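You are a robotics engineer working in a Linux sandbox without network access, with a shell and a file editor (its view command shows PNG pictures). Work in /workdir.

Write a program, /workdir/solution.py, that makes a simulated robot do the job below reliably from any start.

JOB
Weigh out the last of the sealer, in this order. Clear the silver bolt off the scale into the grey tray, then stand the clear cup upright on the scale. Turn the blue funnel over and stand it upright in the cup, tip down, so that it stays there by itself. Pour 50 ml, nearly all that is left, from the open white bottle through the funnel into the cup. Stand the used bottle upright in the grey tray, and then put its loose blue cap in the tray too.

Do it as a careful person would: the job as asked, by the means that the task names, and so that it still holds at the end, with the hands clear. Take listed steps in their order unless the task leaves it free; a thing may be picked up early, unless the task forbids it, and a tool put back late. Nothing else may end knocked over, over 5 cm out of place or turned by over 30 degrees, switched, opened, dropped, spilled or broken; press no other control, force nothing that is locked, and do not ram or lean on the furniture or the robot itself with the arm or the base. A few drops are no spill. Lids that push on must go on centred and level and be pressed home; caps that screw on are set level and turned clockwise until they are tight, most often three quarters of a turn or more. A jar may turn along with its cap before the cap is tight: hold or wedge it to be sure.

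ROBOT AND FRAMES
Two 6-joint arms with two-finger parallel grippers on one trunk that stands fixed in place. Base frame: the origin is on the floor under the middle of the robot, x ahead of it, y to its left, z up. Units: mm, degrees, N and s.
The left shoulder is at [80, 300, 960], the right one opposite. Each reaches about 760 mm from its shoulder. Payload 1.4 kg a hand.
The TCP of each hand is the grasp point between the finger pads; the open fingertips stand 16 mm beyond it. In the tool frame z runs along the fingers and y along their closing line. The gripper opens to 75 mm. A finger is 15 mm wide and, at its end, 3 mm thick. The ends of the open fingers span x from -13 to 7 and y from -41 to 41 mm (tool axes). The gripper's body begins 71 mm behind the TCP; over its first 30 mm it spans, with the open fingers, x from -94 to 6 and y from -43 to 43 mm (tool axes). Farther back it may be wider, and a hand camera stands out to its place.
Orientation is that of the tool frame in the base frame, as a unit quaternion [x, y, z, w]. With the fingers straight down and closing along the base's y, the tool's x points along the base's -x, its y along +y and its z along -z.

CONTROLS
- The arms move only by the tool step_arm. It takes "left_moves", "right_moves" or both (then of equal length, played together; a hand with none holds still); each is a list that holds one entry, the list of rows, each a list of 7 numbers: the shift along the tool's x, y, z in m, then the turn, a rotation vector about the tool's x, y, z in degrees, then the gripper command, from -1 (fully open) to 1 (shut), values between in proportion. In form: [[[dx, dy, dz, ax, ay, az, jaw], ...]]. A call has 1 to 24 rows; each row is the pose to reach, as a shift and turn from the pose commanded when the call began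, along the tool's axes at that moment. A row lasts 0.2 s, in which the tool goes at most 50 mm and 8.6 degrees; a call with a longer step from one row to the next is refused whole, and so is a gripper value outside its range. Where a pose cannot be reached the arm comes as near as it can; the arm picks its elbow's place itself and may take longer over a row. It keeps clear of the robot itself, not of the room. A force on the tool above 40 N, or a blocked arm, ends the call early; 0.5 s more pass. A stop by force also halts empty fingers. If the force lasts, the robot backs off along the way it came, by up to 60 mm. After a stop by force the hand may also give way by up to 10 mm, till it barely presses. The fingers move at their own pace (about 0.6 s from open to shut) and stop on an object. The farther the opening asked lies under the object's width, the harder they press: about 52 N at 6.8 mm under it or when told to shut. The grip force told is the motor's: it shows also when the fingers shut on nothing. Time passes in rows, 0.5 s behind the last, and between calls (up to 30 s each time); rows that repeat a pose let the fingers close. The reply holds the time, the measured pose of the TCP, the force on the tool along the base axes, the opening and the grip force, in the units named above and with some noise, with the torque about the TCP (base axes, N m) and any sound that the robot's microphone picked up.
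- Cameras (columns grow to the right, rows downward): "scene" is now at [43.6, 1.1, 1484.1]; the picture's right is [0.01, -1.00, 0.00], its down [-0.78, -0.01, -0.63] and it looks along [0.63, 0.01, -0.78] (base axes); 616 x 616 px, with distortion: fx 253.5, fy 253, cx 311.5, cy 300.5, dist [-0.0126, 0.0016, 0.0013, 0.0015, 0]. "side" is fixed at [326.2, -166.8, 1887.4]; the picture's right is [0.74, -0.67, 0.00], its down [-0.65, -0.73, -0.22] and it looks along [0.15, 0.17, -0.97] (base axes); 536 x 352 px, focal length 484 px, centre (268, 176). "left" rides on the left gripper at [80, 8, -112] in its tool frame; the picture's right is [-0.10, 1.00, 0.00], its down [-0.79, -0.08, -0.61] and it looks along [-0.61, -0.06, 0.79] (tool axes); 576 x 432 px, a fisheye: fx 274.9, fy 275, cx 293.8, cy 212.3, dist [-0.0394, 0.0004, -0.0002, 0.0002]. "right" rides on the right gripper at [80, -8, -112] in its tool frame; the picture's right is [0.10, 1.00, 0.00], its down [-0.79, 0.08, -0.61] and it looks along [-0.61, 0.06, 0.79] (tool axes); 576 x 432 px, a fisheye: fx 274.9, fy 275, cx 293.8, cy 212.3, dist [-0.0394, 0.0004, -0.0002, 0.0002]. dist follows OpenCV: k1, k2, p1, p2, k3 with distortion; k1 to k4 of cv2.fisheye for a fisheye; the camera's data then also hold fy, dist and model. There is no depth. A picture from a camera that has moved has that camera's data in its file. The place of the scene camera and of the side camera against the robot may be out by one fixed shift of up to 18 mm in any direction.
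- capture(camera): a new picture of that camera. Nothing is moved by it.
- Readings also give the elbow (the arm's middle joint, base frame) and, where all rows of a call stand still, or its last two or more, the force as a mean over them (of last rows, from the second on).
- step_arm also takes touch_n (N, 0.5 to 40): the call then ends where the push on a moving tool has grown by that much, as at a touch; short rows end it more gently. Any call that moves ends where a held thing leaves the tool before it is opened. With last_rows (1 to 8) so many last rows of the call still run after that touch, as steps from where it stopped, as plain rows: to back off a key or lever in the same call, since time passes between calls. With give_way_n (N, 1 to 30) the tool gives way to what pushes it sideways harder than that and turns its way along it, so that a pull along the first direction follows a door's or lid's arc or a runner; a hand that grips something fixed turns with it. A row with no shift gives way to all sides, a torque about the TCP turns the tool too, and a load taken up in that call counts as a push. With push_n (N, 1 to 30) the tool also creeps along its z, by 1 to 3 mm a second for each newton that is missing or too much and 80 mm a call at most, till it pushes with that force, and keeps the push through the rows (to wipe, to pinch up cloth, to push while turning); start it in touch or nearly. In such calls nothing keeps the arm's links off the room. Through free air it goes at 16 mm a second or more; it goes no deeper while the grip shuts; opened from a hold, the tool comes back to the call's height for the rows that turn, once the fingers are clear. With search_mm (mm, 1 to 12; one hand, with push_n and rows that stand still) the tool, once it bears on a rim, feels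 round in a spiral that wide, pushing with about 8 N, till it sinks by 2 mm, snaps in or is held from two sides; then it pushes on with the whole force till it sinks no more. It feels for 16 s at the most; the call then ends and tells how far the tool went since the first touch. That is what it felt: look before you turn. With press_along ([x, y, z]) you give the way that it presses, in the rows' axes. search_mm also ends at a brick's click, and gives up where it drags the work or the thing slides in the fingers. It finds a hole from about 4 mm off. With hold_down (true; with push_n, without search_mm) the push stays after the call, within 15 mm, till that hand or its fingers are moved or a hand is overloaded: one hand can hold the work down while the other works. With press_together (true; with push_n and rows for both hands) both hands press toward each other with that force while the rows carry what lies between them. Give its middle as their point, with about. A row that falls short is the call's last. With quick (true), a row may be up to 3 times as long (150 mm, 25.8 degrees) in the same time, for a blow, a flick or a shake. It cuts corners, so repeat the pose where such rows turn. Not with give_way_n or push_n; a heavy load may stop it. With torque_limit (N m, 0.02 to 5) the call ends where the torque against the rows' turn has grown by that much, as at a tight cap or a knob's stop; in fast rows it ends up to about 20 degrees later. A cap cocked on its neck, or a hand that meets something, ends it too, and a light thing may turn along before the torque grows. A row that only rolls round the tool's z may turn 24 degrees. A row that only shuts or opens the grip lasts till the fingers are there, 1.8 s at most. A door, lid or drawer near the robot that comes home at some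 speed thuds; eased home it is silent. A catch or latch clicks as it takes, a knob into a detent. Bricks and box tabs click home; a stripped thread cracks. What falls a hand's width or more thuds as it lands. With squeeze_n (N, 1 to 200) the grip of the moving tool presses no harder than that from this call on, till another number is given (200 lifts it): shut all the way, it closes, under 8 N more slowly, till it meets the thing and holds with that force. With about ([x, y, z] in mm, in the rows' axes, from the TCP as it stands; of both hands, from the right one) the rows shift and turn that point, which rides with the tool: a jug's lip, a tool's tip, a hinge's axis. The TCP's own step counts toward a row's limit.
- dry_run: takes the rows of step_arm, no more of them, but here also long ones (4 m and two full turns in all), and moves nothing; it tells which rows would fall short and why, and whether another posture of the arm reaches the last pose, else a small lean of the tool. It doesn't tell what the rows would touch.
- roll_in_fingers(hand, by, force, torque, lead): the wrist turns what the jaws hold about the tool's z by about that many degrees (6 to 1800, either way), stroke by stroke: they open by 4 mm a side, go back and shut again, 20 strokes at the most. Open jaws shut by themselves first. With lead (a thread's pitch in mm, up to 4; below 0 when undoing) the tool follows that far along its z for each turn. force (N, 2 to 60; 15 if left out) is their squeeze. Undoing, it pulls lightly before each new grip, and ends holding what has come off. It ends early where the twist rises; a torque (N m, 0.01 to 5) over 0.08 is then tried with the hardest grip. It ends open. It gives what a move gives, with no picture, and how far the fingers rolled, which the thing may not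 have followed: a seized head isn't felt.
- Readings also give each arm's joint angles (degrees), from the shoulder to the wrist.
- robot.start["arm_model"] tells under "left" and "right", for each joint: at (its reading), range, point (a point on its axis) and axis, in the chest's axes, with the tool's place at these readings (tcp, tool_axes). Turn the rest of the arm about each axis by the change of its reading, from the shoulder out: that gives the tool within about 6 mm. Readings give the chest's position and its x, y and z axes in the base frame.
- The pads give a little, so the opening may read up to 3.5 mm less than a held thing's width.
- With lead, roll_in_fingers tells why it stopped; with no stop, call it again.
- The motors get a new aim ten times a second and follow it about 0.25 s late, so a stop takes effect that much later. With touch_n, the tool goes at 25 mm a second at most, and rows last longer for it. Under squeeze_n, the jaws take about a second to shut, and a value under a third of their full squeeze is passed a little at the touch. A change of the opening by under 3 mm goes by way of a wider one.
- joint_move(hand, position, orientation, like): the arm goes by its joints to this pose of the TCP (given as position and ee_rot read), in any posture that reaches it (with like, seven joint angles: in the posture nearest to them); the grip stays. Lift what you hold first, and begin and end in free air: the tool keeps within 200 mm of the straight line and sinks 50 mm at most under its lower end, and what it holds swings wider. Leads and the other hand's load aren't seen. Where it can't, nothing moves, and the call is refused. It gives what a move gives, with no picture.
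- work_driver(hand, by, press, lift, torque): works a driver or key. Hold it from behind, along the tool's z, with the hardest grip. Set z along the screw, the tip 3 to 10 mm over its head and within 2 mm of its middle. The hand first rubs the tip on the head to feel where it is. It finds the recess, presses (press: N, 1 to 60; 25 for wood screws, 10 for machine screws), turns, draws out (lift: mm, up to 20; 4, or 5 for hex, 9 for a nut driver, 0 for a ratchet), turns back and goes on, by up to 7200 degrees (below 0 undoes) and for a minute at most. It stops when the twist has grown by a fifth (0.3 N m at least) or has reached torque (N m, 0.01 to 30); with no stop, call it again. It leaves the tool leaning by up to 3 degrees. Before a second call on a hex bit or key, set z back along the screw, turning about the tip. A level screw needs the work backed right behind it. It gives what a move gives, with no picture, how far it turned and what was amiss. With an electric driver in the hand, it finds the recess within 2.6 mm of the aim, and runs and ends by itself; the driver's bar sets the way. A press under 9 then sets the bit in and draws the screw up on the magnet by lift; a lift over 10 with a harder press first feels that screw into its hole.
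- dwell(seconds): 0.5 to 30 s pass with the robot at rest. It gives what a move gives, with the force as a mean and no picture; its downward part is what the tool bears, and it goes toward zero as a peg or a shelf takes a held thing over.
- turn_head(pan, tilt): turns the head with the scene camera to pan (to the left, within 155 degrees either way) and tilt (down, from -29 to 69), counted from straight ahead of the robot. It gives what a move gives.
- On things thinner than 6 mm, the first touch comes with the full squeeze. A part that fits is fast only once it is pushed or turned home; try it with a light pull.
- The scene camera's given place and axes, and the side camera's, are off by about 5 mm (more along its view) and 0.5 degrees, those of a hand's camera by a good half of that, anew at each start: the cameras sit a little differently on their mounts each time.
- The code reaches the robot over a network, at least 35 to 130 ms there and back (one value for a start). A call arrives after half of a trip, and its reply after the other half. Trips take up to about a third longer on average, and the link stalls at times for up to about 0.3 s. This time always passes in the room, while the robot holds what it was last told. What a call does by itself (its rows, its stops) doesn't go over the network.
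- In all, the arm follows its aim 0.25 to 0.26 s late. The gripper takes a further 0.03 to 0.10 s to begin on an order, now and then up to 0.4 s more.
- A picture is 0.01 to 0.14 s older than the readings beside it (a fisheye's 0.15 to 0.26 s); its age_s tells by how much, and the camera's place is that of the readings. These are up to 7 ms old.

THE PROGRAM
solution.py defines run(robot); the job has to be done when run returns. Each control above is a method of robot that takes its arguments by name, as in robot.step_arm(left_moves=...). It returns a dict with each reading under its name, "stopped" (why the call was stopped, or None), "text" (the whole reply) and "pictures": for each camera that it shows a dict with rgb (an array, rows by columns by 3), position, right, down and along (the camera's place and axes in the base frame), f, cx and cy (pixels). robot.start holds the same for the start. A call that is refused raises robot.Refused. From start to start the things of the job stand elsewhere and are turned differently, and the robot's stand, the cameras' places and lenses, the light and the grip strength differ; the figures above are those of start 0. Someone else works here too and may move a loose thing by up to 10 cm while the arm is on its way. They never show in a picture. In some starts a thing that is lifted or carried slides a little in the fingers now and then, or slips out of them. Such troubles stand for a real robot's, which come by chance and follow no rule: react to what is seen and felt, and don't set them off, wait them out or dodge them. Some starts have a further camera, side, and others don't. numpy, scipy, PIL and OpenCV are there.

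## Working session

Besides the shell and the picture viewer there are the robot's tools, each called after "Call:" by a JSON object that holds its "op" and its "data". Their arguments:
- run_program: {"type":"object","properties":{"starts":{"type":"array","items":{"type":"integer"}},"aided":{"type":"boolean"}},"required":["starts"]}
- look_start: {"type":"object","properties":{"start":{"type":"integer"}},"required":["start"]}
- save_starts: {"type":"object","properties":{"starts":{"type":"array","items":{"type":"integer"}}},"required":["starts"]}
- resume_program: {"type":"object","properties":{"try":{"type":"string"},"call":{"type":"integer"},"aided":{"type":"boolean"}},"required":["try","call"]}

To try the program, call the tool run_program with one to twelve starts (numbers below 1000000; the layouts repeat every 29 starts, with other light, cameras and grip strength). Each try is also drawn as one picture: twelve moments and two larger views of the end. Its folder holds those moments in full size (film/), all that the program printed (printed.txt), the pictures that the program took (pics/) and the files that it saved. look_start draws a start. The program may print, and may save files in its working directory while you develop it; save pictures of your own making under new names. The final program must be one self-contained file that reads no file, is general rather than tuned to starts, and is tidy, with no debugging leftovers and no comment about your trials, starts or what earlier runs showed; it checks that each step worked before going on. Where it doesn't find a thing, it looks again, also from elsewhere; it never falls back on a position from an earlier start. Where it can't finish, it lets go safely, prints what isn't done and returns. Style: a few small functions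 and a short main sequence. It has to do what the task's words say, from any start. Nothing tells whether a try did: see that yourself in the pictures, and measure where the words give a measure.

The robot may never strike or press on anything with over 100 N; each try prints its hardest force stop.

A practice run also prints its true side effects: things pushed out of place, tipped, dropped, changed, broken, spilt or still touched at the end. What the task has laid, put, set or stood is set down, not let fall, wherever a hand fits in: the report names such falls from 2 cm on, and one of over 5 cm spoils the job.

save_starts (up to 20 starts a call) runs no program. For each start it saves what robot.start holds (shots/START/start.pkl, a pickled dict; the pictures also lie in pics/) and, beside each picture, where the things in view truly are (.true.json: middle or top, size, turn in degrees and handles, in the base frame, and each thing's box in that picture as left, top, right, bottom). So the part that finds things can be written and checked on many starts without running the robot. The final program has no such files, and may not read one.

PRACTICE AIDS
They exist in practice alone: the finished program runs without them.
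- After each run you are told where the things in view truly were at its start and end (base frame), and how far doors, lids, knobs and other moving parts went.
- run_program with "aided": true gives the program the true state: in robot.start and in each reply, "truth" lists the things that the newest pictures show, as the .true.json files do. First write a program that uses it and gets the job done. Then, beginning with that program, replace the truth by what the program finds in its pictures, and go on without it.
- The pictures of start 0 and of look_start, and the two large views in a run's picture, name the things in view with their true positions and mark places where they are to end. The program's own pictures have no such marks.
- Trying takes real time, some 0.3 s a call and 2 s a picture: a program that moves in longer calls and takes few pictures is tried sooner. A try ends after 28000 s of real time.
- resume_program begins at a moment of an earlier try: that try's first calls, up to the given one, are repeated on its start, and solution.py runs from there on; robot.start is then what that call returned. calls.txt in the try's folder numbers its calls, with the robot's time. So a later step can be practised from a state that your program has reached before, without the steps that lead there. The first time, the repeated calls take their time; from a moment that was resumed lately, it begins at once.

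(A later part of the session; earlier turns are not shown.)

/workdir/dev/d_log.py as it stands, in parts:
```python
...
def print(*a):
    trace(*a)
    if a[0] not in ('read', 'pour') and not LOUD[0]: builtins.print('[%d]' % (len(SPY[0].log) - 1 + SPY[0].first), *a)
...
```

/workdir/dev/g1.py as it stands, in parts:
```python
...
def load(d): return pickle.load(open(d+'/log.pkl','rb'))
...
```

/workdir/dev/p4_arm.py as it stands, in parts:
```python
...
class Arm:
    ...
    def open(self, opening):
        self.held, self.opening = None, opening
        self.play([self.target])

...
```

```bash
cd /workdir/dev && awk -F'[][]' '$2>=128 && $2<=190' ../runs/021_start315/trace.txt | cut -c1-210; python3 - <<'E'
import pickle
L=pickle.load(open('/workdir/runs/021_start315/log.pkl','rb'))
for n in list(range(141,151))+list(range(170,184)):
    r=L[n][2]; k=L[n][1]; print(n,L[n][0],[ (s[0],len(k[s][0]),round(k[s][0][-1][-1],2)) for s in k if 'moves' in s],r.get('clock'),r.get('right_finger_gap'),r.get('right_gripper_force'),r.get('right_position'),r.get('right_ft_force'))
E
```

```text
[129] look r err [-3.4 -1.9  1.2] [ 0.1 -1.1 -0.4] gap 74.9 sca 0.74/0.6; tra 0.70/1.0 (5 -0 1); fun 0.59/0.3 (-1 -2 2) t180/180; bot 0.53/1.0 (3 -4 0); cap 0.33/0.3 (1 -4 0); cup 0.84/0.8 (1 1 0); bol 0.28/1.0
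[129] locate funnel 3 9 0.69 [-1.2 -0.4  0.6] False
[129] == pour cpu 72
[130] moved [-1.6 -0.8  1.8] [-0.2 -0.3  0. ]
[132] look r err [-6.4 -1.8  2.7] [ 0.2 -0.5 -0.3] gap 74.9 sca 0.71/0.2 (0 0 0); fun 0.57/0.6 (-1 -0 1) t179/180; bot 0.50/0.4 (4 -3 0); cup 0.43/0.4 (1 1 0)
[133] moved [-1.6  1.2 -1.5] [0.5 0.5 0.4]
[135] look r err [-6.2 -0.   4.9] [ 0.4 -0.3 -0.4] gap 74.9 sca 0.51/0.3 (0 0 0); tra 0.72/0.4 (5 -0 1); fun 0.73/0.2 (-1 -0 1) t179/180; bot 0.61/0.9 (2 -5 0); cap 0.57/0.3 (1 -4 0); cup 0.15/0.3 (1 1 0)
[136] moved [-1.  -0.7 -2.2] [ 0.3  0.6 -0.1]
[138] look r err [-7.3  0.   6. ] [ 0.6 -0.3 -0.4] gap 74.9 sca 0.67/0.2 (0 0 0); tra 0.43/0.2 (5 -0 1); bot 0.61/0.7 (3 -4 0)
[139] moved [-0.5 -0.4 -0.9] [ 0.1  0.3 -0.3]
[139] settle () 1 [-0.5 -0.4 -0.9] [ 0.1  0.3 -0.3]
[142]       true laminate sealer bottle [ 382. -174.  915.] tilt 0 yaw -49.0
[142] moved [-0.4 -0.3  0.4] [ 0.1  0.2 -0.1]
[144] look r err [-7.8 -0.3  5.1] [ 0.6 -0.2 -0.4] gap 64.1 sca 0.58/0.2 (0 0 0); fun 0.61/0.2 (-1 -0 1) t179/180; bot 0.67/0.5 (3 -4 0)
[145]       true laminate sealer bottle [ 443. -169.  884.] tilt 0 yaw -68.0
[145] STOP stopped in row 10 (right hand): the held thing left the tool; the commanded pose is now the measured one
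[145] Trouble: the right arm stopped: stopped in row 10 (right hand): the held thing left the tool; the commanded pose is now the measured one
[151] moved [-1.6 -1.1  2.5] [ 0.1 -0.1 -0.4]
[152] moved [-2.9  1.   2.9] [-0.1 -0.2 -0.6]
[156] look l err [-13.   -4.6 -12.7] [ 1.   4.8 -0.8] gap 74.9 sca 0.70/0.9; tra 0.50/0.6 (5 -1 1); fun 0.57/0.5 (-1 -1 1) t179/180; bot 0.09/1.0 (91 19 0); cap 0.76/1.0 (1 -4 0); cup 0.65/0.8 (0 0 0); bol 0.20
[158] look r err [-3.2 -1.3  2.8] [-0.  -0.9 -0.4] gap 74.4 sca 0.64/0.7; tra 0.65/1.0 (6 -1 1); fun 0.66/0.3 (-1 -1 1) t179/180; bot 0.09/1.0 (91 19 0); cap 0.77/1.0 (2 -4 0); cup 0.55/0.8 (1 0 0); bol 0.35/1.
[158] locate bottle 3 9 0.54 [ 3.5 -2.2  0. ] False
[158] == pour cpu 82
[159] moved [-1.6 -0.8  4.6] [ 0.2 -0.3 -0.6]
[161] look r err [-7.5  0.7  5.1] [ 1.  -0.7 -0.2] gap 74.4 sca 0.78/0.3 (0 0 0); fun 0.52/0.6 (-1 -1 1) t179/180; bot 0.55/0.4 (5 -1 0); cup 0.64/0.4 (1 0 0)
[162] moved [-1.7 -0.8 -0.1] [ 0.1  0.4 -0.6]
[164] look r err [-7.7 -0.2  6.9] [ 0.9 -0.7 -0. ] gap 74.4 sca 0.70/0.6 (0 0 0); tra 0.67/0.5 (6 -1 1); fun 0.48/0.3 (-1 -1 1) t179/180; bot 0.61/0.9 (2 -4 0); cap 0.72/1.0 (1 -3 0); cup 0.19/0.4 (1 0 0)
[165] moved [-1.8 -0.8  0.1] [-0.2  0.7 -0.4]
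[167] look r err [-8.6  0.2  7. ] [ 0.9 -0.6 -0. ] gap 74.4 sca 0.70/0.6 (0 0 0); tra 0.67/0.4 (5 -1 1); bot 0.59/0.7 (2 -4 0); cap 0.74/1.0 (1 -3 0); cup 0.13/0.1 (0 0 0)
[168] moved [-1.6 -1.4 -0.2] [-0.   0.2 -0.7]
[170] settle () 3 [ 1.1 -0.1 -0.1] [ 0.   0.  -0.1]
[173]       true laminate sealer bottle [ 444. -170.  884.] tilt 1 yaw -72.0
[173] moved [ 5.9  1.3 18.5] [ 0.9 -3.1  0.3]
[175] look r err [-9.4  1.2  7. ] [ 1.  -0.6  0.2] gap 36.5 sca 0.69/0.6 (0 0 0); tra 0.78/0.1 (5 -1 1); fun 0.31/0.3 (-2 -1 1) t179/180; bot 0.32/0.3 (4 -3 50) t4/1; cap 0.81/0.6 (0 -4 0)
[176]       true laminate sealer bottle [ 586. -140.  976.] tilt 65 yaw -62.0
[176] Trouble: the bottle slipped out of the right hand
[182]       true laminate sealer bottle [ 578. -255.  885.] tilt 33 yaw -69.0
[182] SOUND ['heard: thud']
[183]       true laminate sealer bottle [ 703. -262.  833.] tilt 90 yaw -162.0
[183] moved [-0.5 -1.4  1.7] [ 0.1 -0.  -0.6]
[184] moved [-2.3  0.2  3.5] [-0.  -0.3 -0.4]
[188] look l err [-12.8  -4.6 -13. ] [ 1.1  4.8 -0.8] gap 74.9 sca 0.69/0.9; tra 0.79/1.0 (5 -0 1); fun 0.59/0.5 (-1 -1 1) t179/180; bot 0.13/0.3 (-116 173 51) t0/90; cap 0.77/1.0 (1 -4 0); cup 0.62/0.8 (-0 -0 
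[190] look r err [-3.4 -1.7  3.1] [-0.1 -1.  -0.6] gap 74.9 sca 0.76/0.7; tra 0.68/1.0 (6 0 1); fun 0.56/0.2 (-1 -1 1) t179/180; bot 0.10/1.0 (-115 174 51) t0/90; cap 0.76/1.0 (1 -3 0); cup 0.83/0.6 (0 0 0); bo
[190] locate bottle 3 9 0.30 [-112.5  257.9   69. ] False
[190] locate bottle 3 50 0.30 [-112.4  257.2   69. ] False
141 dwell [] 246.0 64.1 32.0 [386.3, -173.3, 888.1] [-1.4, -1.1, 1.2]
142 step_arm [('r', 5, 1.0)] 247.6 64.1 30.8 [385.8, -173.2, 919.7] [0.4, -0.4, -4.6]
143 dwell [] 248.6 64.1 31.7 [385.8, -173.2, 919.8] [0.2, 0.0, -4.3]
144 capture [] None None None None None
145 step_arm [('r', 16, 1.0)] 254.3 25.2 0.1 [533.0, -141.7, 980.9] [4.5, 1.4, 0.0]
146 dwell [] 255.4 0.0 28.2 [532.7, -142.3, 980.5] [3.4, 1.3, -0.2]
147 capture [] None None None None None
148 step_arm [('l', 1, -1.0)] 256.2 0.0 28.0 [532.7, -142.3, 980.4] [1.8, 0.5, 0.6]
149 dwell [] 257.3 0.0 27.9 [532.7, -142.3, 980.4] [2.2, 1.0, -0.6]
150 step_arm [('r', 1, 0.33)] 258.2 25.0 0.1 [531.8, -142.6, 979.5] [-0.6, -0.4, -1.5]
170 step_arm [('r', 1, -1.0)] 286.2 74.4 0.0 [448.6, -167.9, 887.7] [-2.7, -0.8, 2.0]
171 step_arm [('r', 1, 1.0)] 287.4 63.6 32.3 [448.7, -166.9, 888.0] [-3.1, 0.0, 0.6]
172 dwell [] 288.4 63.6 32.2 [448.8, -166.9, 888.0] [-2.5, -0.2, 0.4]
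173 step_arm [('r', 5, 1.0)] 290.5 37.2 21.9 [453.6, -166.6, 936.8] [0.2, 1.8, -1.6]
174 dwell [] 291.6 36.5 29.6 [453.8, -165.9, 937.1] [0.4, 0.2, -0.5]
175 capture [] None None None None None
176 step_arm [('r', 16, 1.0)] 298.8 27.4 27.9 [594.5, -77.1, 998.6] [-6.3, -6.1, -2.9]
177 dwell [] 299.9 27.4 28.7 [594.5, -77.1, 998.7] [-4.4, -4.7, -2.6]
178 capture [] None None None None None
179 step_arm [('l', 1, -1.0)] 300.7 27.4 28.1 [594.5, -77.0, 998.7] [-5.8, -4.9, -2.9]
180 dwell [] 301.8 27.4 28.8 [594.5, -76.9, 998.7] [-5.4, -4.2, -2.7]
181 capture [] None None None None None
182 step_arm [('r', 1, -0.4)] 302.7 52.3 0.1 [594.2, -77.5, 998.9] [-1.7, -1.5, 0.2]
183 step_arm [('r', 13, -0.4)] 305.8 52.3 0.0 [556.9, -73.8, 1085.7] [-5.7, -6.4, -5.2]
```

```bash
cd /workdir/dev; ls; wc -l p?_*.py; cat p4_arm.py
```

```text
Ts4.pkl
a.png
b.png
b1.py
b2.py
bb.py
bd.py
bs
build.py
bv1.py
bz.py
c1.py
c2.py
c3.py
c4.py
d_log.py
ds
dsl.py
dz.py
e1.py
e2.py
e3.pkl
e3.py
ed.py
ev.py
f1.py
ff.py
ff2.py
final_a.py
fo.py
fv.py
g1.py
g2.py
g3.py
g4.py
g5.py
geo.py
h0.py
h1.pkl
h1.py
h2.py
h3.py
h4.py
h4_0.pkl
h4_1.pkl
h4s.py
hb.py
j1.py
j2.py
j3.py
j4.py
j5.py
k1.py
k2.py
kin.py
m2.py
m3.py
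m4.py
m5.py
m6.py
m7.py
masks.pkl
mk.sh
mkb.py
mkds.py
mock.py
o1
o1.old
o2
o2.old
o3
old1
old2
old3
old4
old5
ov.py
p1_geometry.py
p2_things.py
p3_vision.py
p4_arm.py
p5_look.py
p6_task.py
patches.pkl
pf.py
pr.py
pv.py
pz.py
q.py
r1.py
r2.py
r3.py
r4.py
r5.py
r6.py
r7.py
r8.py
rb.py
rect6.pkl
rp.py
s1.py
s2.py
s3.py
s4.py
sl.py
t1.py
t2.py
t3.py
tr.py
tx.py
v0.py
view.py
views.pkl
w1.py
w2.py
w3.py
w4.py
w5.py
w6.py
w7.py
w8.py
w9.py
wake.pkl
x1.py
x_body.py
x_collect.py
x_pour.py
x_spill.py
xbase.py
y1.py
y2.py
y3.py
  136 p1_geometry.py
  161 p2_things.py
  271 p3_vision.py
  226 p4_arm.py
  186 p5_look.py
  446 p6_task.py
 1426 total

# ---------------------------------------------------------------- an arm

class Arm:
    """Poses given to it are true ones. They differ from its readings by a bias, which its camera keeps track of:
    the offsets of the six joints, then the shift and the spin of the shoulder."""

    def __init__(self, robot, side):
        self.robot, self.side, self.other = robot, side, None
        self.base = np.add(robot.start["chest position"], [*robot.start["arm_model"][side]["point"][0][:2], 0])
        self.held, self.grip, self.width, self.grams, self.opening = None, None, 0.0, 0, 75.0
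        self.bias, self.shoulder = np.zeros(12), pose(self.base)
        self.doubt = np.diag([1, 1, 1.5, 3, 3, 3, 14, 14, 8, .5, .5, .1]) ** 2
        self.note(robot.start)
        self.rest_here()
        self.seen_at = self.q
        self.mount = inv(self.reading) @ View(robot.start["pictures"][side]).T

    def posed(self, q, bias):
        return moved(pose(self.base), bias[6:9], bias[9:]) @ forward(q + bias[:6])[0]

    def joints(self, T):
        return inverse(inv(self.shoulder) @ T, LIMITS[0, 2] + self.bias[2] - .1) - self.bias[:6]

    @property
    def target(self):
        return self.posed(self.goal, self.bias)

    def rest_here(self):
        self.told, self.goal, self.trim = self.reading, self.q, np.zeros(6)

    def note(self, reply):
        """Take the arm's readings from a reply."""
        axes = Rotation.from_quat(reply[self.side + "_ee_rot"]).as_matrix()
        self.reading = pose(reply[self.side + "_position"], axes)
        self.q, self.gap = inverse(pose(-self.base) @ self.reading), reply[self.side + "_finger_gap"]
        self.borne = reply[self.side + "_ft_force"][2] > 6
        if self.side + " hand" in (reply.get("stopped") or ""):
            self.rest_here()
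        self.update()

    def wait(self, seconds):
        reply = self.robot.dwell(seconds=seconds)
        self.note(reply)
        self.other.note(reply)

    def update(self):
        self.T = self.posed(self.q, self.bias)
        self.cloud = cKDTree(np.vstack(self.parts(self.T, self.gap)))
        if self.held:
            self.held.T = self.T @ inv(self.grip)

    def sway(self):
        """How the pose of the camera changes with each part of the bias."""
        swayed = [self.posed(self.q, self.bias + e) @ self.mount for e in np.eye(12) / 10]
        return np.array([np.r_[between(self.T @ self.mount, T)] for T in swayed]).T * 10

    def learn(self, view, left_over):
        """Correct the bias by the pose that was found for the camera, with the covariance left_over."""
        for _ in range(3):
            H = self.sway()
            gain = self.doubt @ H.T @ np.linalg.inv(H @ self.doubt @ H.T)
            self.bias = self.bias + gain @ np.r_[between(self.T @ self.mount, view.T)]
            self.shoulder = moved(pose(self.base), self.bias[6:9], self.bias[9:])
            self.update()
        self.doubt = self.doubt - gain @ (H @ self.doubt @ H.T - left_over) @ gain.T

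    def is_near(self, T):
        return (size(between(self.T, T)) < (15, 10)).all()

    def heading(self, place):
        return bearing(place - self.base)

    def slack(self, T):
        """Degrees that the joints have to spare at T."""
        q = self.joints(T)
        return min((q - LIMITS[0]).min(), (LIMITS[1] - q).min())

    def parts(self, T, gap):
        """The hand's parts, the wrist and the forearm at T, each as points."""
        wrist, elbow = put(self.shoulder, forward(self.joints(T) + self.bias[:6])[1:])
        ball = np.vstack([np.eye(3), -np.eye(3)]) * 44
        links = [np.vstack([p + ball for p in np.linspace(wrist, end, n)])
                 for end, n in ((put(T, -WRIST_TO_TCP), 2), (elbow, 6))]
        return [put(T, part) for part in hand_parts(gap)] + links

    def room(self, T, gap, load=None, ignore=(), landing=False):
        """Least distance from the arm at T, with its load (thing, grip), to anything else."""
        parts = self.parts(T, gap)
        low = np.vstack(parts[:2] + ([put(T @ inv(load[1]), load[0].skin)] if load else []))
        points = np.vstack([low] + parts[2:])
        leeway = 20 * landing * (np.arange(len(points)) < len(low))
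        x, y, z = self.base + put(forward(self.joints(T))[0], (85, 0, -120))
        from_trunk = min(max(x - 180, abs(y) - 168, z - 875), max(x - 146, z - 970))
        room = min((points[:, 2] - BENCH + leeway).min(), from_trunk, 60)
        button.T = scale.T @ pose((*BUTTON, 0))
        for thing in {*known(), *KEEP_OUT, button} - {*ignore, load and load[0]}:
            room = min(room, (thing.distance(points) + leeway * (thing is scale)).min() - 3 * (thing.height > 60))
        if self.other not in ignore:
            room = min(room, self.other.cloud.query(points, distance_upper_bound=110)[0].min() - 50)
        return room

    def commands(self, poses):
        """What to command for poses: each joint is led by its friction in the way that it goes, and by its sag."""
        qs = [self.joints(T).clip(*LIMITS) for T in poses]
        for q, step in zip(qs, np.gradient(qs, axis=0) if qs[1:] else [0]):
            lack = (FRICTION - np.sign(step) * self.trim).clip(0, FRICTION)
            self.goal, self.trim = q, self.trim + np.clip(3 * step, -lack, lack)
            lift = np.array([forward(q + e)[0][2, 3] for e in np.eye(6)]) - forward(q)[0][2, 3]
            sag = SOFTNESS * lift * (self.grams if self.held else 0)
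            yield pose(self.base) @ forward((q + self.trim + sag).clip(*LIMITS))[0]

    def play(self, poses, **options):
        """Go through poses, one a row."""
        for first in range(0, len(poses), 24):
            commands = list(self.commands(poses[first:first + 24]))
            steps = [between(np.eye(4), inv(self.told) @ T) for T in commands]
            rows = [np.r_[shift / 1000, spin, 1 - self.opening / 37.5].tolist() for shift, spin in steps]
            reply = self.robot.step_arm(**{self.side + "_moves": [rows]}, **options)
            self.note(reply)
            self.told = commands[-1]
            short = (size(between(self.reading, self.told)) > (12, 4)).any()
            if reply["stopped"] or "out of reach" in reply["text"]:
                self.rest_here()
                if reply["stopped"] or short:
                    raise Trouble(f"the {self.side} arm stopped: {reply['stopped'] or 'out of reach'}")
            self.check_grip()

    def check_grip(self):
        if self.held and self.gap < .5 * self.width:
            thing, self.held = self.held, None
            thing.T, thing.lost = resting(thing, middle(thing), 0), True
            raise Trouble(f"the {thing.name} slipped out of the {self.side} hand")

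    def follow(self, poses, speed):
        """Go along closely spaced poses at up to speed mm a row, easing in and out."""
        steps = [between(a, b) for a, b in zip(poses, poses[1:])]
        rate = min(6.5, speed / 3)
        run = np.cumsum([0] + [max(size(shift) / speed, size(spin) / rate, 1e-6) for shift, spin in steps])
        pace = np.minimum(np.arange(1, run[-1] + 3) / 3, 1)
        pace = np.cumsum(np.minimum(pace, pace[::-1]))
        at = np.interp(pace / pace[-1] * run[-1], run, np.arange(len(run))).clip(0, len(steps) - 1e-6)
        self.play([moved(poses[int(k)], *(k % 1) * np.array(steps[int(k)])) for k in at])

    def glide(self, T, speed=15):
        self.follow([self.target, T], speed)

    def settle(self, T, within=1.5):
        """Go to T and take up the sag and friction of the joints, unless something bears the hand up."""
        self.glide(T)
        for _ in range(4):
            if size(between(self.T, T)[0]) < within or self.borne:
                return
            miss = self.joints(T) - self.q
            lead = np.maximum(np.sign(miss) * (self.trim + miss), .6 * FRICTION).clip(0, 2.5)
            self.trim = np.where(abs(miss) > .08, np.sign(miss) * lead, self.trim)
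            self.play([T])

    def route(self, T, ignore):
        """The lowest clear way to T, straight in the joints between a rise and a descent."""
        load, ends = self.held and (self.held, self.grip), [self.target, T]
        ways, rooms = [], [self.room(E, self.gap, load, ignore) for E in ends]
        for level in np.arange(0, 320, 30) + min(E[2, 3] for E in ends):
            raised = [moved(E, UP * max(0, level - E[2, 3])) for E in ends]
            qs = [self.joints(E).clip(*LIMITS) for E in (ends[0], *raised, T)]
            way = [self.posed(q, self.bias) for a, b in zip(qs, qs[1:])
                   for q in np.linspace(a, b, int(abs(a - b).max() / 2.5) + 2)[1:]]
            wanted = [min(25, *(room - 3 + size(between(W, E)[0]) / 5 for E, room in zip(ends, rooms))) for W in way]
            tight = min(self.room(W, self.gap, load, ignore) - room for W, room in zip(way, wanted))
            ways.append((tight, [ends[0], *way]))
            if tight >= 0:
                break
        tight, way = max(ways, key=SCORE)
        if tight < -15:
            raise Trouble(f"no clear way for the {self.side} arm")
        return way

    def travel(self, T, ignore=()):
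        way = self.route(T, ignore)
        self.trim = self.trim.clip(-FRICTION, FRICTION)
        self.follow(way, 25 if self.held else 33)

    def open(self, opening):
        self.held, self.opening = None, opening
        self.play([self.target])

    def draw_back(self):
        """Lift the hand clear; an empty one first opens and backs off."""
        if not self.held:
            self.open(min(max(self.opening, self.gap + 25), 75))
        if self.T[2, 3] < 1050:
            T = moved(self.T if self.held else backed(self.T, 45), UP * 10)
            self.follow([self.target, T, moved(T, UP * 50)], 10)

    def close_on(self, thing, widths, squeeze):
        """Grip a thing, which has to leave an opening within widths."""
        self.opening = 0.0
        self.play([self.target], squeeze_n=squeeze)
        self.wait(.5)
        if not widths[0] <= self.gap <= widths[1]:
            thing.lost = thing is not self.other.held
            raise Trouble(f"the {self.side} hand missed the {thing.name}")
        self.held, self.grip, self.width, self.grams = thing, inv(thing.T) @ self.T, self.gap, GRAMS.get(thing, 0)

    def view(self):
        """A picture from its camera. The bias has grown less certain with the way that the joints have gone."""
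        self.wait(.5)
        self.check_grip()
        view = View(self.robot.capture(camera=self.side)["pictures"][self.side])
        way, self.seen_at = min(.15 + abs(self.q - self.seen_at).max() / 60, 1), self.q
        self.doubt = self.doubt + np.diag(np.repeat([.2, .5, 2, 0], 3) * way) ** 2
        view.T, view.doubt = self.T @ self.mount, self.sway() @ self.doubt @ self.sway().T
        return view

    def calibrate(self, view):
        """Find how the camera sits on the hand, from the open fingers in its picture."""
        open_fingers.T = self.T
        adjust([view], [open_fingers], {view: spread(2, .3)}, (5, 4, 3, 2, 1.5, 1.5))
        self.mount = inv(self.T) @ view.T

    def unveil(self, view):
        """Leave the two arms out of this hand's picture."""
        for part in self.parts(self.T, self.gap)[:4] + self.other.parts(self.other.T, self.other.gap):
            view.cover(view.open, part)
        return view
```

```bash
cd /workdir/dev; cat p6_task.py
```

```text
# ---------------------------------------------------------------- picking and placing

TOP_MERIT = 400


def backed(T, mm):
    return T @ pose((0, 0, -mm))


def merit(arm, T, gap, load=None, ignore=(), ways=()):
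    """How good a tool pose is for reach and for room, with the shifts that lead to it; below 0 it will not do."""
    poses = [T] + [moved(T, way) for way in ways]
    reach, room = min(arm.slack(T) - 2, *map(arm.slack, poses)), 23
    for P in poses:
        if min(reach, room) >= 0:
            room = min(room, arm.room(P, gap, load, ignore, landing=True) + 3)
    return -1 if min(reach, room) < 0 else TOP_MERIT - 2 * max(12 - reach, 0) - (23 - room) ** 3 / 70


def best(options, what):
    """The option with the highest merit among (merit, option)."""
    value, option = max(options, key=SCORE, default=(-1, None))
    if value < 0:
        raise Trouble(f"no room or no reach {what}")
    return option


Grip = namedtuple("Grip", "cost T skew opening widths standoff")
# For things that stand: the heights to aim at and the pitches of the hand, best first; how far it stops short of its
# aim; its opening; the range of held widths; the length of the approach.
HOLDS = {cup: ([(48, pitch) for pitch in (55, 50, 60, 45, 65, 40)], 0, 75, (52, 70), 65),
         funnel: ([(98, pitch) for pitch in (40, 45, 35, 50, 30)], 0, 45, (7, 18), 60),
         cap: ([(11, pitch) for pitch in (66, 74, 58, 82, 50)], 8, 60, (27, 36), 45),
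         bottle: ([(95, 17), (105, 14), (105, 22), (88, 21), (105, 27), (78, 26)], 0, 75, (58, 69), 65)}
SQUEEZE = {bolt: 35, cup: 20, funnel: 35, bottle: 35, cap: 25}


def bolt_grips(place):
    """Ways to take the bolt: end to end, or by its shank, which turns square to fingers that are set askew."""
    over, found = pose(place, turn("z", bearing(bolt.T[:3, 2]))), []
    pitches, skews = range(42, 80, 6), range(-30, 31, 15)
    for side, pitch in product((90, -90), pitches):
        T = over @ pose((0, -5 * np.sign(side), 0), aim(side, pitch))
        found.append(Grip(abs(pitch - 60) / 5 + 12, T, 0, 75, (50, 62), 45))
    for (side, at), pitch, skew in product(((0, -5), (0, -12), (180, 2), (180, 12)), pitches, skews):
        T = over @ pose((at, 0, 0), aim(side + skew, pitch))
        found.append(Grip(abs(pitch - 60) / 5 + abs(skew) + abs(at) / 3, T, skew, 36 + abs(skew) / 4, (5, 21), 45))
    return found


def grips(arm, thing):
    """Ways to take a thing at rest."""
    foot = np.array([*middle(thing)[:2], floor_at(middle(thing))])
    if thing is bolt:
        return bolt_grips(foot + UP * 15)
    (holds, short, *rest), found = HOLDS[thing], []
    for (rank, (height, pitch)), swing in product(enumerate(holds), range(-60, 61, 15)):
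        T = pose(foot + UP * height, aim(arm.heading(foot) + swing, pitch))
        found.append(Grip(2 * rank + abs(swing) / 10, backed(T, short), 0, *rest))
    return found


def hold(thing, T, skew):
    """Pose of the tool in the frame of a thing, once the fingers have closed at T."""
    return inv(thing.T) @ moved(T, 0, -UP * skew)


def laid(thing, grip, place, yaw, nod=0):
    """Pose in which a thing touches down, with the hand steeper by nod; a funnel held by its rim goes on its side."""
    T = resting(thing, place, yaw) @ grip @ pose(axes=turn("y", nod)) @ inv(grip)
    if thing is funnel and grip[2, 3] < 40:
        T = T @ pose((-50, 0, 0), turn("y", 113) @ turn("z", 180 - bearing(grip[:3, 3])))
    return moved(T, UP * (floor_at(place) - put(T, thing.skin)[:, 2].min()))


def landing(arm, thing, grip, width, spots):
    """The best (merit, pose of the thing) for putting a thing held by grip down at one of spots, each (cost, place)."""
    heading, gap = bearing((laid(thing, grip, spots[0][1], 0) @ grip)[:3, 2]), release_gap(width)
    nods = (0, 8, 16) if thing is bolt else (0,)
    options = [(cost + abs(swing) / 10 + nod / 4, laid(thing, grip, place, arm.heading(place) + swing - heading, nod))
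               for (cost, place), swing, nod in product(spots, range(-75, 76, 15), nods)]
    found = (-1, thing.T)
    for cost, P in sorted(((cost + crowding(thing, P), P) for cost, P in options), key=SCORE):
        T = P @ grip
        value = TOP_MERIT
        if value - cost > found[0]:
            value = merit(arm, T, gap, (thing, grip), ways=[UP * 30, UP * 60])
        if value - cost > found[0]:
            value = min(value, merit(arm, backed(T, 55), gap, ignore=[thing], ways=[25 * T[:3, 2]]))
            found = max(found, (value - cost, P), key=SCORE)
    return found


def rate_grips(arm, thing, spots=None):
    """The grips that will do for a thing, as (merit, grip), given that it is then to be put down at one of spots."""
    options = sorted(((merit(arm, g.T, g.opening, ignore=[thing], ways=[-g.standoff * g.T[:3, 2]]) - g.cost, g)
                      for g in grips(arm, thing)), key=SCORE)
    kinds = {(round(g.T[2, 2], 2), g.widths): (value, g) for value, g in options if value >= 0}
    if not spots:
        return list(kinds.values())
    ends = [(value, landing(arm, thing, hold(thing, g.T, g.skew), np.mean(g.widths), spots(arm, thing))[0], g)
            for value, g in kinds.values()]
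    return [((value + end) / 2, g) for value, end, g in ends if end >= 0]


def release_gap(width):
    return min(width + 12, 75)


def approach(bench, arm, thing, grip):
    """Bring the open fingers round a thing, looking again and again on the way. Tell whether it stayed where it was."""
    arm.opening, before, place, axis = grip.opening, backed(grip.T, grip.standoff), middle(thing), thing.T[:3, 2]
    above, around = moved(before, UP * max(80, .7 * thing.height)), backed(grip.T, 6)
    for move, T in ((arm.travel, above), (arm.glide, before), (arm.glide, around)):
        move(moved(T, middle(thing) - place))
        bench.look(arm, thing)
        if size(middle(thing) - place) > 12 or size(np.cross(axis, thing.T[:3, 2])) > .25:
            if T is around:
                arm.glide(before)
            return False
    arm.settle(moved(grip.T, middle(thing) - place))
    return True


def pick(bench, arm, thing, spots=None):
    for _ in range(5):
        grip = best(rate_grips(arm, thing, spots), f"for the {arm.side} hand to move the {thing.name}")
        if approach(bench, arm, thing, grip):
            arm.close_on(thing, grip.widths, SQUEEZE[thing])
            arm.grip = hold(thing, arm.T, grip.skew)
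            arm.glide(moved(arm.target, UP * 30), 10)
            return
    raise Trouble(f"the {thing.name} keeps moving")


def set_down(bench, arm, spots, *watched):
    """Put what the hand holds down at the best of its spots, let go, draw back and see that it is there."""
    thing = arm.held
    for looks in range(5):
        option = landing(arm, thing, arm.grip, arm.gap, spots(arm, thing))
        T = best([option], f"to put the {thing.name} down") @ arm.grip
        above = moved(T, UP * 60)
        if looks and arm.is_near(above):
            break
        arm.travel(above)
        bench.look(arm, *watched)
    else:
        raise Trouble(f"the place for the {thing.name} keeps changing")
    arm.glide(above)
    arm.settle(moved(T, UP * 10), 2)
    arm.glide(moved(T, -UP), 5)
    arm.open(release_gap(arm.gap))
    thing.T = resting(thing, middle(thing), bearing(thing.T[:3, 2 if thing is bolt else 0]))
    arm.glide(backed(arm.target, 55))
    arm.glide(moved(arm.target, UP * 40))
    bench.look(arm, thing)


TRAY_GRID = np.array(list(product(range(-65, 66, 13), range(-39, 40, 13), [0])))
TRAY_PLAN = {}


def rehearse(arm, thing, places):
    """Imagine a thing put down at the best of these places in the tray, and tell the merit of that."""
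    holds, spots = [arm.grip], [(0, put(tray.T, place)) for place in places]
    if arm.held is not thing:
        holds = {round(g.T[2, 2], 2): hold(thing, g.T, 0) for g in grips(arm, thing)}.values()
    value, thing.T = max((landing(arm, thing, grip, 2 * thing.radius(10), spots) for grip in holds), key=SCORE)
    return value


def share_tray(arm):
    """Plan the places in the tray that leave most room to put down the bottle and, beside it, the cap."""
    was, top = (bottle.T, cap.T), 0
    for place in product((-50, 50, -38, 38, -13, 13), (-24, 24), [0]):
        value = rehearse(arm, bottle, [place])
        if value >= 0 and value + TOP_MERIT > top + 3:
            value += rehearse(arm, cap, [p for p in TRAY_GRID if size(p - place) > 80 and not (p % 26).any()])
            if value > top:
                top = value
                TRAY_PLAN.update({thing: put(inv(tray.T), thing.T[:3, 3]) for thing in (bottle, cap)})
        bottle.T, cap.T = was


def crowding(thing, T):
    """How much the bolt at T would be in the way of the things that go into the tray after it."""
    places = TRAY_PLAN.values() if thing is bolt else ()
    gaps = [size((put(T, thing.skin) - put(tray.T, place))[:, :2]).min() for place in places]
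    return sum(min(max(52 - gap, 0) ** 2 / 5, 80) for gap in gaps)


def tray_spots(arm, thing):
    weight = 1 if thing is bottle else .1
    return [(weight * size(place - TRAY_PLAN.get(thing, place)), put(tray.T, place)) for place in TRAY_GRID]


def pan_spots(arm, thing):
    """The middle of the pan, drawn toward the right arm so that it can pour into the cup, or reach the bolt."""
    place = put(scale.T, (0, 18, 0))
    way = (min(arm.base, arm.other.base, key=lambda base: base[1]) - place) * (1, 1, 0)
    return [(0, place + way / size(way) * (62 if thing is bolt else np.clip((size(way) - 590) / 3, 0, 30)))]


def bench_spots(arm, thing):
    """Places on the bare bench, the better the nearer they are to the front of the scale."""
    places = [np.array([x, y, BENCH]) for x in range(340, 620, 30) for y in range(-320, 321, 40)]
    return [(size(place - put(scale.T, (0, -170, 0))) / 8, place) for place in places
            if not any(on_top(box, place, -50) for box in (scale, tray, *KEEP_OUT))]


def prospect(arm, thing, spots):
    return max([-1] + [value for value, _ in rate_grips(arm, thing, spots)])


def take(bench, arm, thing, spots=None):
    """Get a thing into a hand; where that hand is cramped or cannot reach it, it is first put in a better place."""
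    if not bench.holder(thing):
        direct = prospect(arm, thing, spots)
        relay = pan_spots if thing is bolt and on_top(scale, middle(bolt)) else bench_spots
        for helper in (arm, arm.other):
            if direct + 35 < TOP_MERIT and direct + 35 < prospect(helper, thing, relay):
                pick(bench, helper, thing, relay)
                set_down(bench, helper, relay)
                bench.park()
                break
        pick(bench, arm, thing, spots)
    return bench.holder(thing)


# ---------------------------------------------------------------- the steps of the job

def stow(bench, thing):
    set_down(bench, take(bench, bench.right, thing, tray_spots), tray_spots, tray)


def clear_bolt(bench):
    share_tray(bench.right)
    stow(bench, bolt)


def stow_bottle(bench):
    share_tray(bench.right)
    stow(bench, bottle)


def stow_cap(bench):
    stow(bench, cap)


def stand_cup(bench):
    set_down(bench, take(bench, bench.left, cup, pan_spots), pan_spots, scale)


PINCH = pose((51, 0, 11), turn("y", -32) @ turn("z", -90) @ turn("y", -38))


def pass_funnel(bench):
    """The left hand, holding the spout, turns the funnel's mouth to the right hand, which pinches the rim."""
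    left, right = bench.arms
    offers = [pose((470, 90, 990), aim(-105, -170, spin)) @ pose(-UP * 50) @ left.grip for spin in range(0, 360, 10)]
    left.travel(max(offers, key=left.slack))
    bench.look(left)
    pinch = max((pose(axes=turn("z", a)) @ PINCH for a in range(40, 321, 10)), key=lambda P: right.slack(funnel.T @ P))
    right.opening = 36
    right.travel(backed(funnel.T @ pinch, 60))
    for standoff in (40, 0):
        bench.look(right)
        right.settle(backed(funnel.T @ pinch, standoff), 2)
    right.close_on(funnel, (2, 12), SQUEEZE[funnel])
    left.open(45)
    left.glide(backed(left.target, 60))
    bench.look(right)
    bench.park()


def over_cup(arm, yaw, height):
    """Tool pose with the funnel's tip this high over its seat. Higher up it leans toward the hand, to spare reach."""
    across = turn("z", bearing((seated(yaw) @ arm.grip)[:3, 2]))[:, 1]
    spout = moved(seated(yaw) @ pose(UP * funnel.height), UP * height, -across * max(height - 15, 0) / 6)
    return spout @ pose(-UP * funnel.height) @ arm.grip


def seat_funnel(bench):
    """Stand the funnel on its tip in the middle of the cup."""
    arm = bench.right
    options = [(min(merit(arm, over_cup(arm, yaw, height), 50, ignore=[funnel]) for height in (0, 45, 95))
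                + arm.slack(over_cup(arm, yaw, 0)) / 10, yaw) for yaw in range(0, 360, 5)]
    yaw = best(options, "to put the funnel in the cup")
    arm.travel(over_cup(arm, yaw, 95))
    for height, within in ((80, 3), (15, 2.5), (5, 1)):
        bench.look(arm, cup)
        arm.settle(over_cup(arm, yaw, height), within)
    arm.glide(over_cup(arm, yaw, 0), 3)
    arm.open(16)
    arm.open(50)
    arm.glide(backed(arm.target, 50), 8)
    funnel.lost = True


def stand_funnel(bench):
    if take(bench, bench.left, funnel) is bench.left:
        pass_funnel(bench)
    seat_funnel(bench)


def tip(axes, by):
    """A bottle's axes after tipping it further by so many degrees."""
    return Rotation.from_rotvec(turn("z", bearing(axes[:, 2]))[:, 1] * by, degrees=True).as_matrix() @ axes


def pouring(arm, axes, height):
    """Tool pose that holds the bottle with these axes and its mouth this high over the funnel's."""
    return pose(funnel.T[:3, 3] + UP * height, axes) @ pose(-UP * (bottle.height + 8)) @ arm.grip


def stream_room(arm, T):
    """How far the stream passes from a hand that holds the bottle at T."""
    hand = put(T, np.vstack(hand_parts(arm.gap)[:3])) - put(T @ inv(arm.grip), UP * bottle.height)
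    return size(hand[hand[:, 2] < -8, :2]).min(initial=99)


def plan_pour(arm):
    """The axes of the level bottle, and the least height of its mouth, that leave the arm free to tip it and dry."""
    options = []
    for swing, spin in product(range(40, 161, 10), range(-110, -19, 10)):
        level = aim(arm.heading(middle(funnel)) + swing, 0, spin - bearing(arm.grip[:3, 2]))
        for height in range(45, 105, 5):
            poses = [pouring(arm, tip(level, by), height + lift) for by, lift in ((19, 0), (10, 0), (0, 0), (-20, 30))]
            reach, dry = min(map(arm.slack, poses)), min(stream_room(arm, T) for T in poses[:2])
            if reach > 1 and dry > 15 and min(arm.room(T, arm.gap, (bottle, arm.grip)) for T in poses) > 19:
                options.append((100 - height + 2 * min(reach, 10) + 2 * min(dry, 30), (level, height)))
                break
    return best(options, "to pour")


def reading_places(arm):
    """Poses from which a free hand's camera sees the scale's display."""
    poses = [pose(put(scale.T, (*DISPLAY, 205)) - turn("z", heading)[:, 0] * away, aim(heading, 62))
             for away in (150, 190, 230) for heading in (-65, -85, -45)]
    return [T for T in poses if arm.slack(T) > 3 and arm.room(T, arm.gap) > 25]


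def read_scale(bench):
    """What the scale shows; where that is not legible, the free hand looks from other places."""
    for T in reading_places(bench.left) + [bench.rest_pose(bench.left)]:
        for arm in bench.arms:
            grams = read_display(bench.look(arm))
            if grams is not None:
                return grams
        bench.left.travel(T)
    raise Trouble("the scale's display is not legible")


def weigh(bench, enough=np.inf):
    """Watch the scale till it stands still, or shows enough."""
    readings = [read_scale(bench)]
    while readings[-1] < enough and readings[-3:].count(readings[-1]) < 3 and len(readings) < 15:
        bench.left.wait(.6)
        readings.append(read_scale(bench))
    return readings[-1]


def pour(bench):
    """Tip the bottle in ever smaller steps till the scale has gained the dose."""
    arm = take(bench, bench.right, bottle, tray_spots)
    bench.look(arm)
    level, height = plan_pour(arm)
    arm.travel(pouring(arm, tip(level, -20), height + 30))
    bench.look(arm, cup, funnel)
    try:
        for lift in (20, 0):
            arm.settle(pouring(arm, tip(level, -3), height + lift), 5)
        for T in reading_places(bench.left)[:1]:
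            bench.left.travel(T)
        grams = weigh(bench)
        bench.tare = grams if bench.tare is None else bench.tare
        for _ in range(25):
            missing = bench.tare + DOSE - grams
            if missing <= 0 or tilt(bottle.T) > 122:
                break
            arm.grams = GRAMS[bottle] - DOSE + missing
            bench.look(arm)
            arm.settle(pouring(arm, tip((arm.target @ inv(arm.grip))[:3, :3], np.clip(missing / 6, 1, 3)), height), 7)
            grams = max(grams, weigh(bench, bench.tare + DOSE))
    finally:
        way_back = [pouring(arm, tip(level, by), height + lift) for by, lift in ((-2, 15), (-20, 30))]
        arm.follow([arm.target, *way_back], 15)
    bench.poured = weigh(bench) - bench.tare
    print(f"The scale has gained {bench.poured} g of sealer.")


def to_do(bench):
    """The steps that are not done, in their order, going by what was last seen: (words, thing, step)."""
    def placed(thing, box):
        return not (thing.lost or box.lost or bench.holder(thing)) and rests(thing, box)

    steps = [("clear the bolt into the tray", bolt, clear_bolt, placed(bolt, tray)),
             ("stand the cup on the scale", cup, stand_cup, placed(cup, scale) and tilt(cup.T) < 10),
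             ("stand the funnel in the cup", funnel, stand_funnel, placed(funnel, scale) and tilt(funnel.T) > 158),
             (f"pour {DOSE} ml", bottle, pour, bench.poured >= DOSE - 2),
             ("stand the bottle in the tray", bottle, stow_bottle, placed(bottle, tray) and tilt(bottle.T) < 10),
             ("put the cap in the tray", cap, stow_cap, placed(cap, tray))]
    return [step[:3] for step in steps if not step[3]]


def attempt(bench, step, tries=1):
    """Do a step and tell whether it went through; after a mishap, free the empty hands and lift both clear."""
    for _ in range(tries):
        try:
            step(bench)
            return True
        except (Trouble, bench.robot.Refused) as trouble:
            print("Trouble:", trouble)
        for arm in bench.arms:
            for move in (arm.view, arm.draw_back):
                with suppress(Trouble, bench.robot.Refused):
                    move()
    return False


def free_hands(bench, keep=None):
    for arm in bench.arms:
        if arm.held not in (None, keep):
            set_down(bench, arm, bench_spots)
    bench.park()


def work(bench):
    """Look the bench over and do the first step that is not done, till none is left or one keeps failing."""
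    bench.survey()
    while to_do(bench) and bench.begun.count(to_do(bench)[0]) < 5:
        bench.begun.append(to_do(bench)[0])
        _, thing, step = bench.begun[-1]
        free_hands(bench, keep=thing)
        attempt(bench, step)
        bench.survey()


def run(robot):
    bench = Bench(robot)
    if attempt(bench, Bench.wake, 2):
        attempt(bench, work, 3)
        attempt(bench, free_hands, 2)
    for words, _, _ in to_do(bench):
        print("Not done:", words)
```

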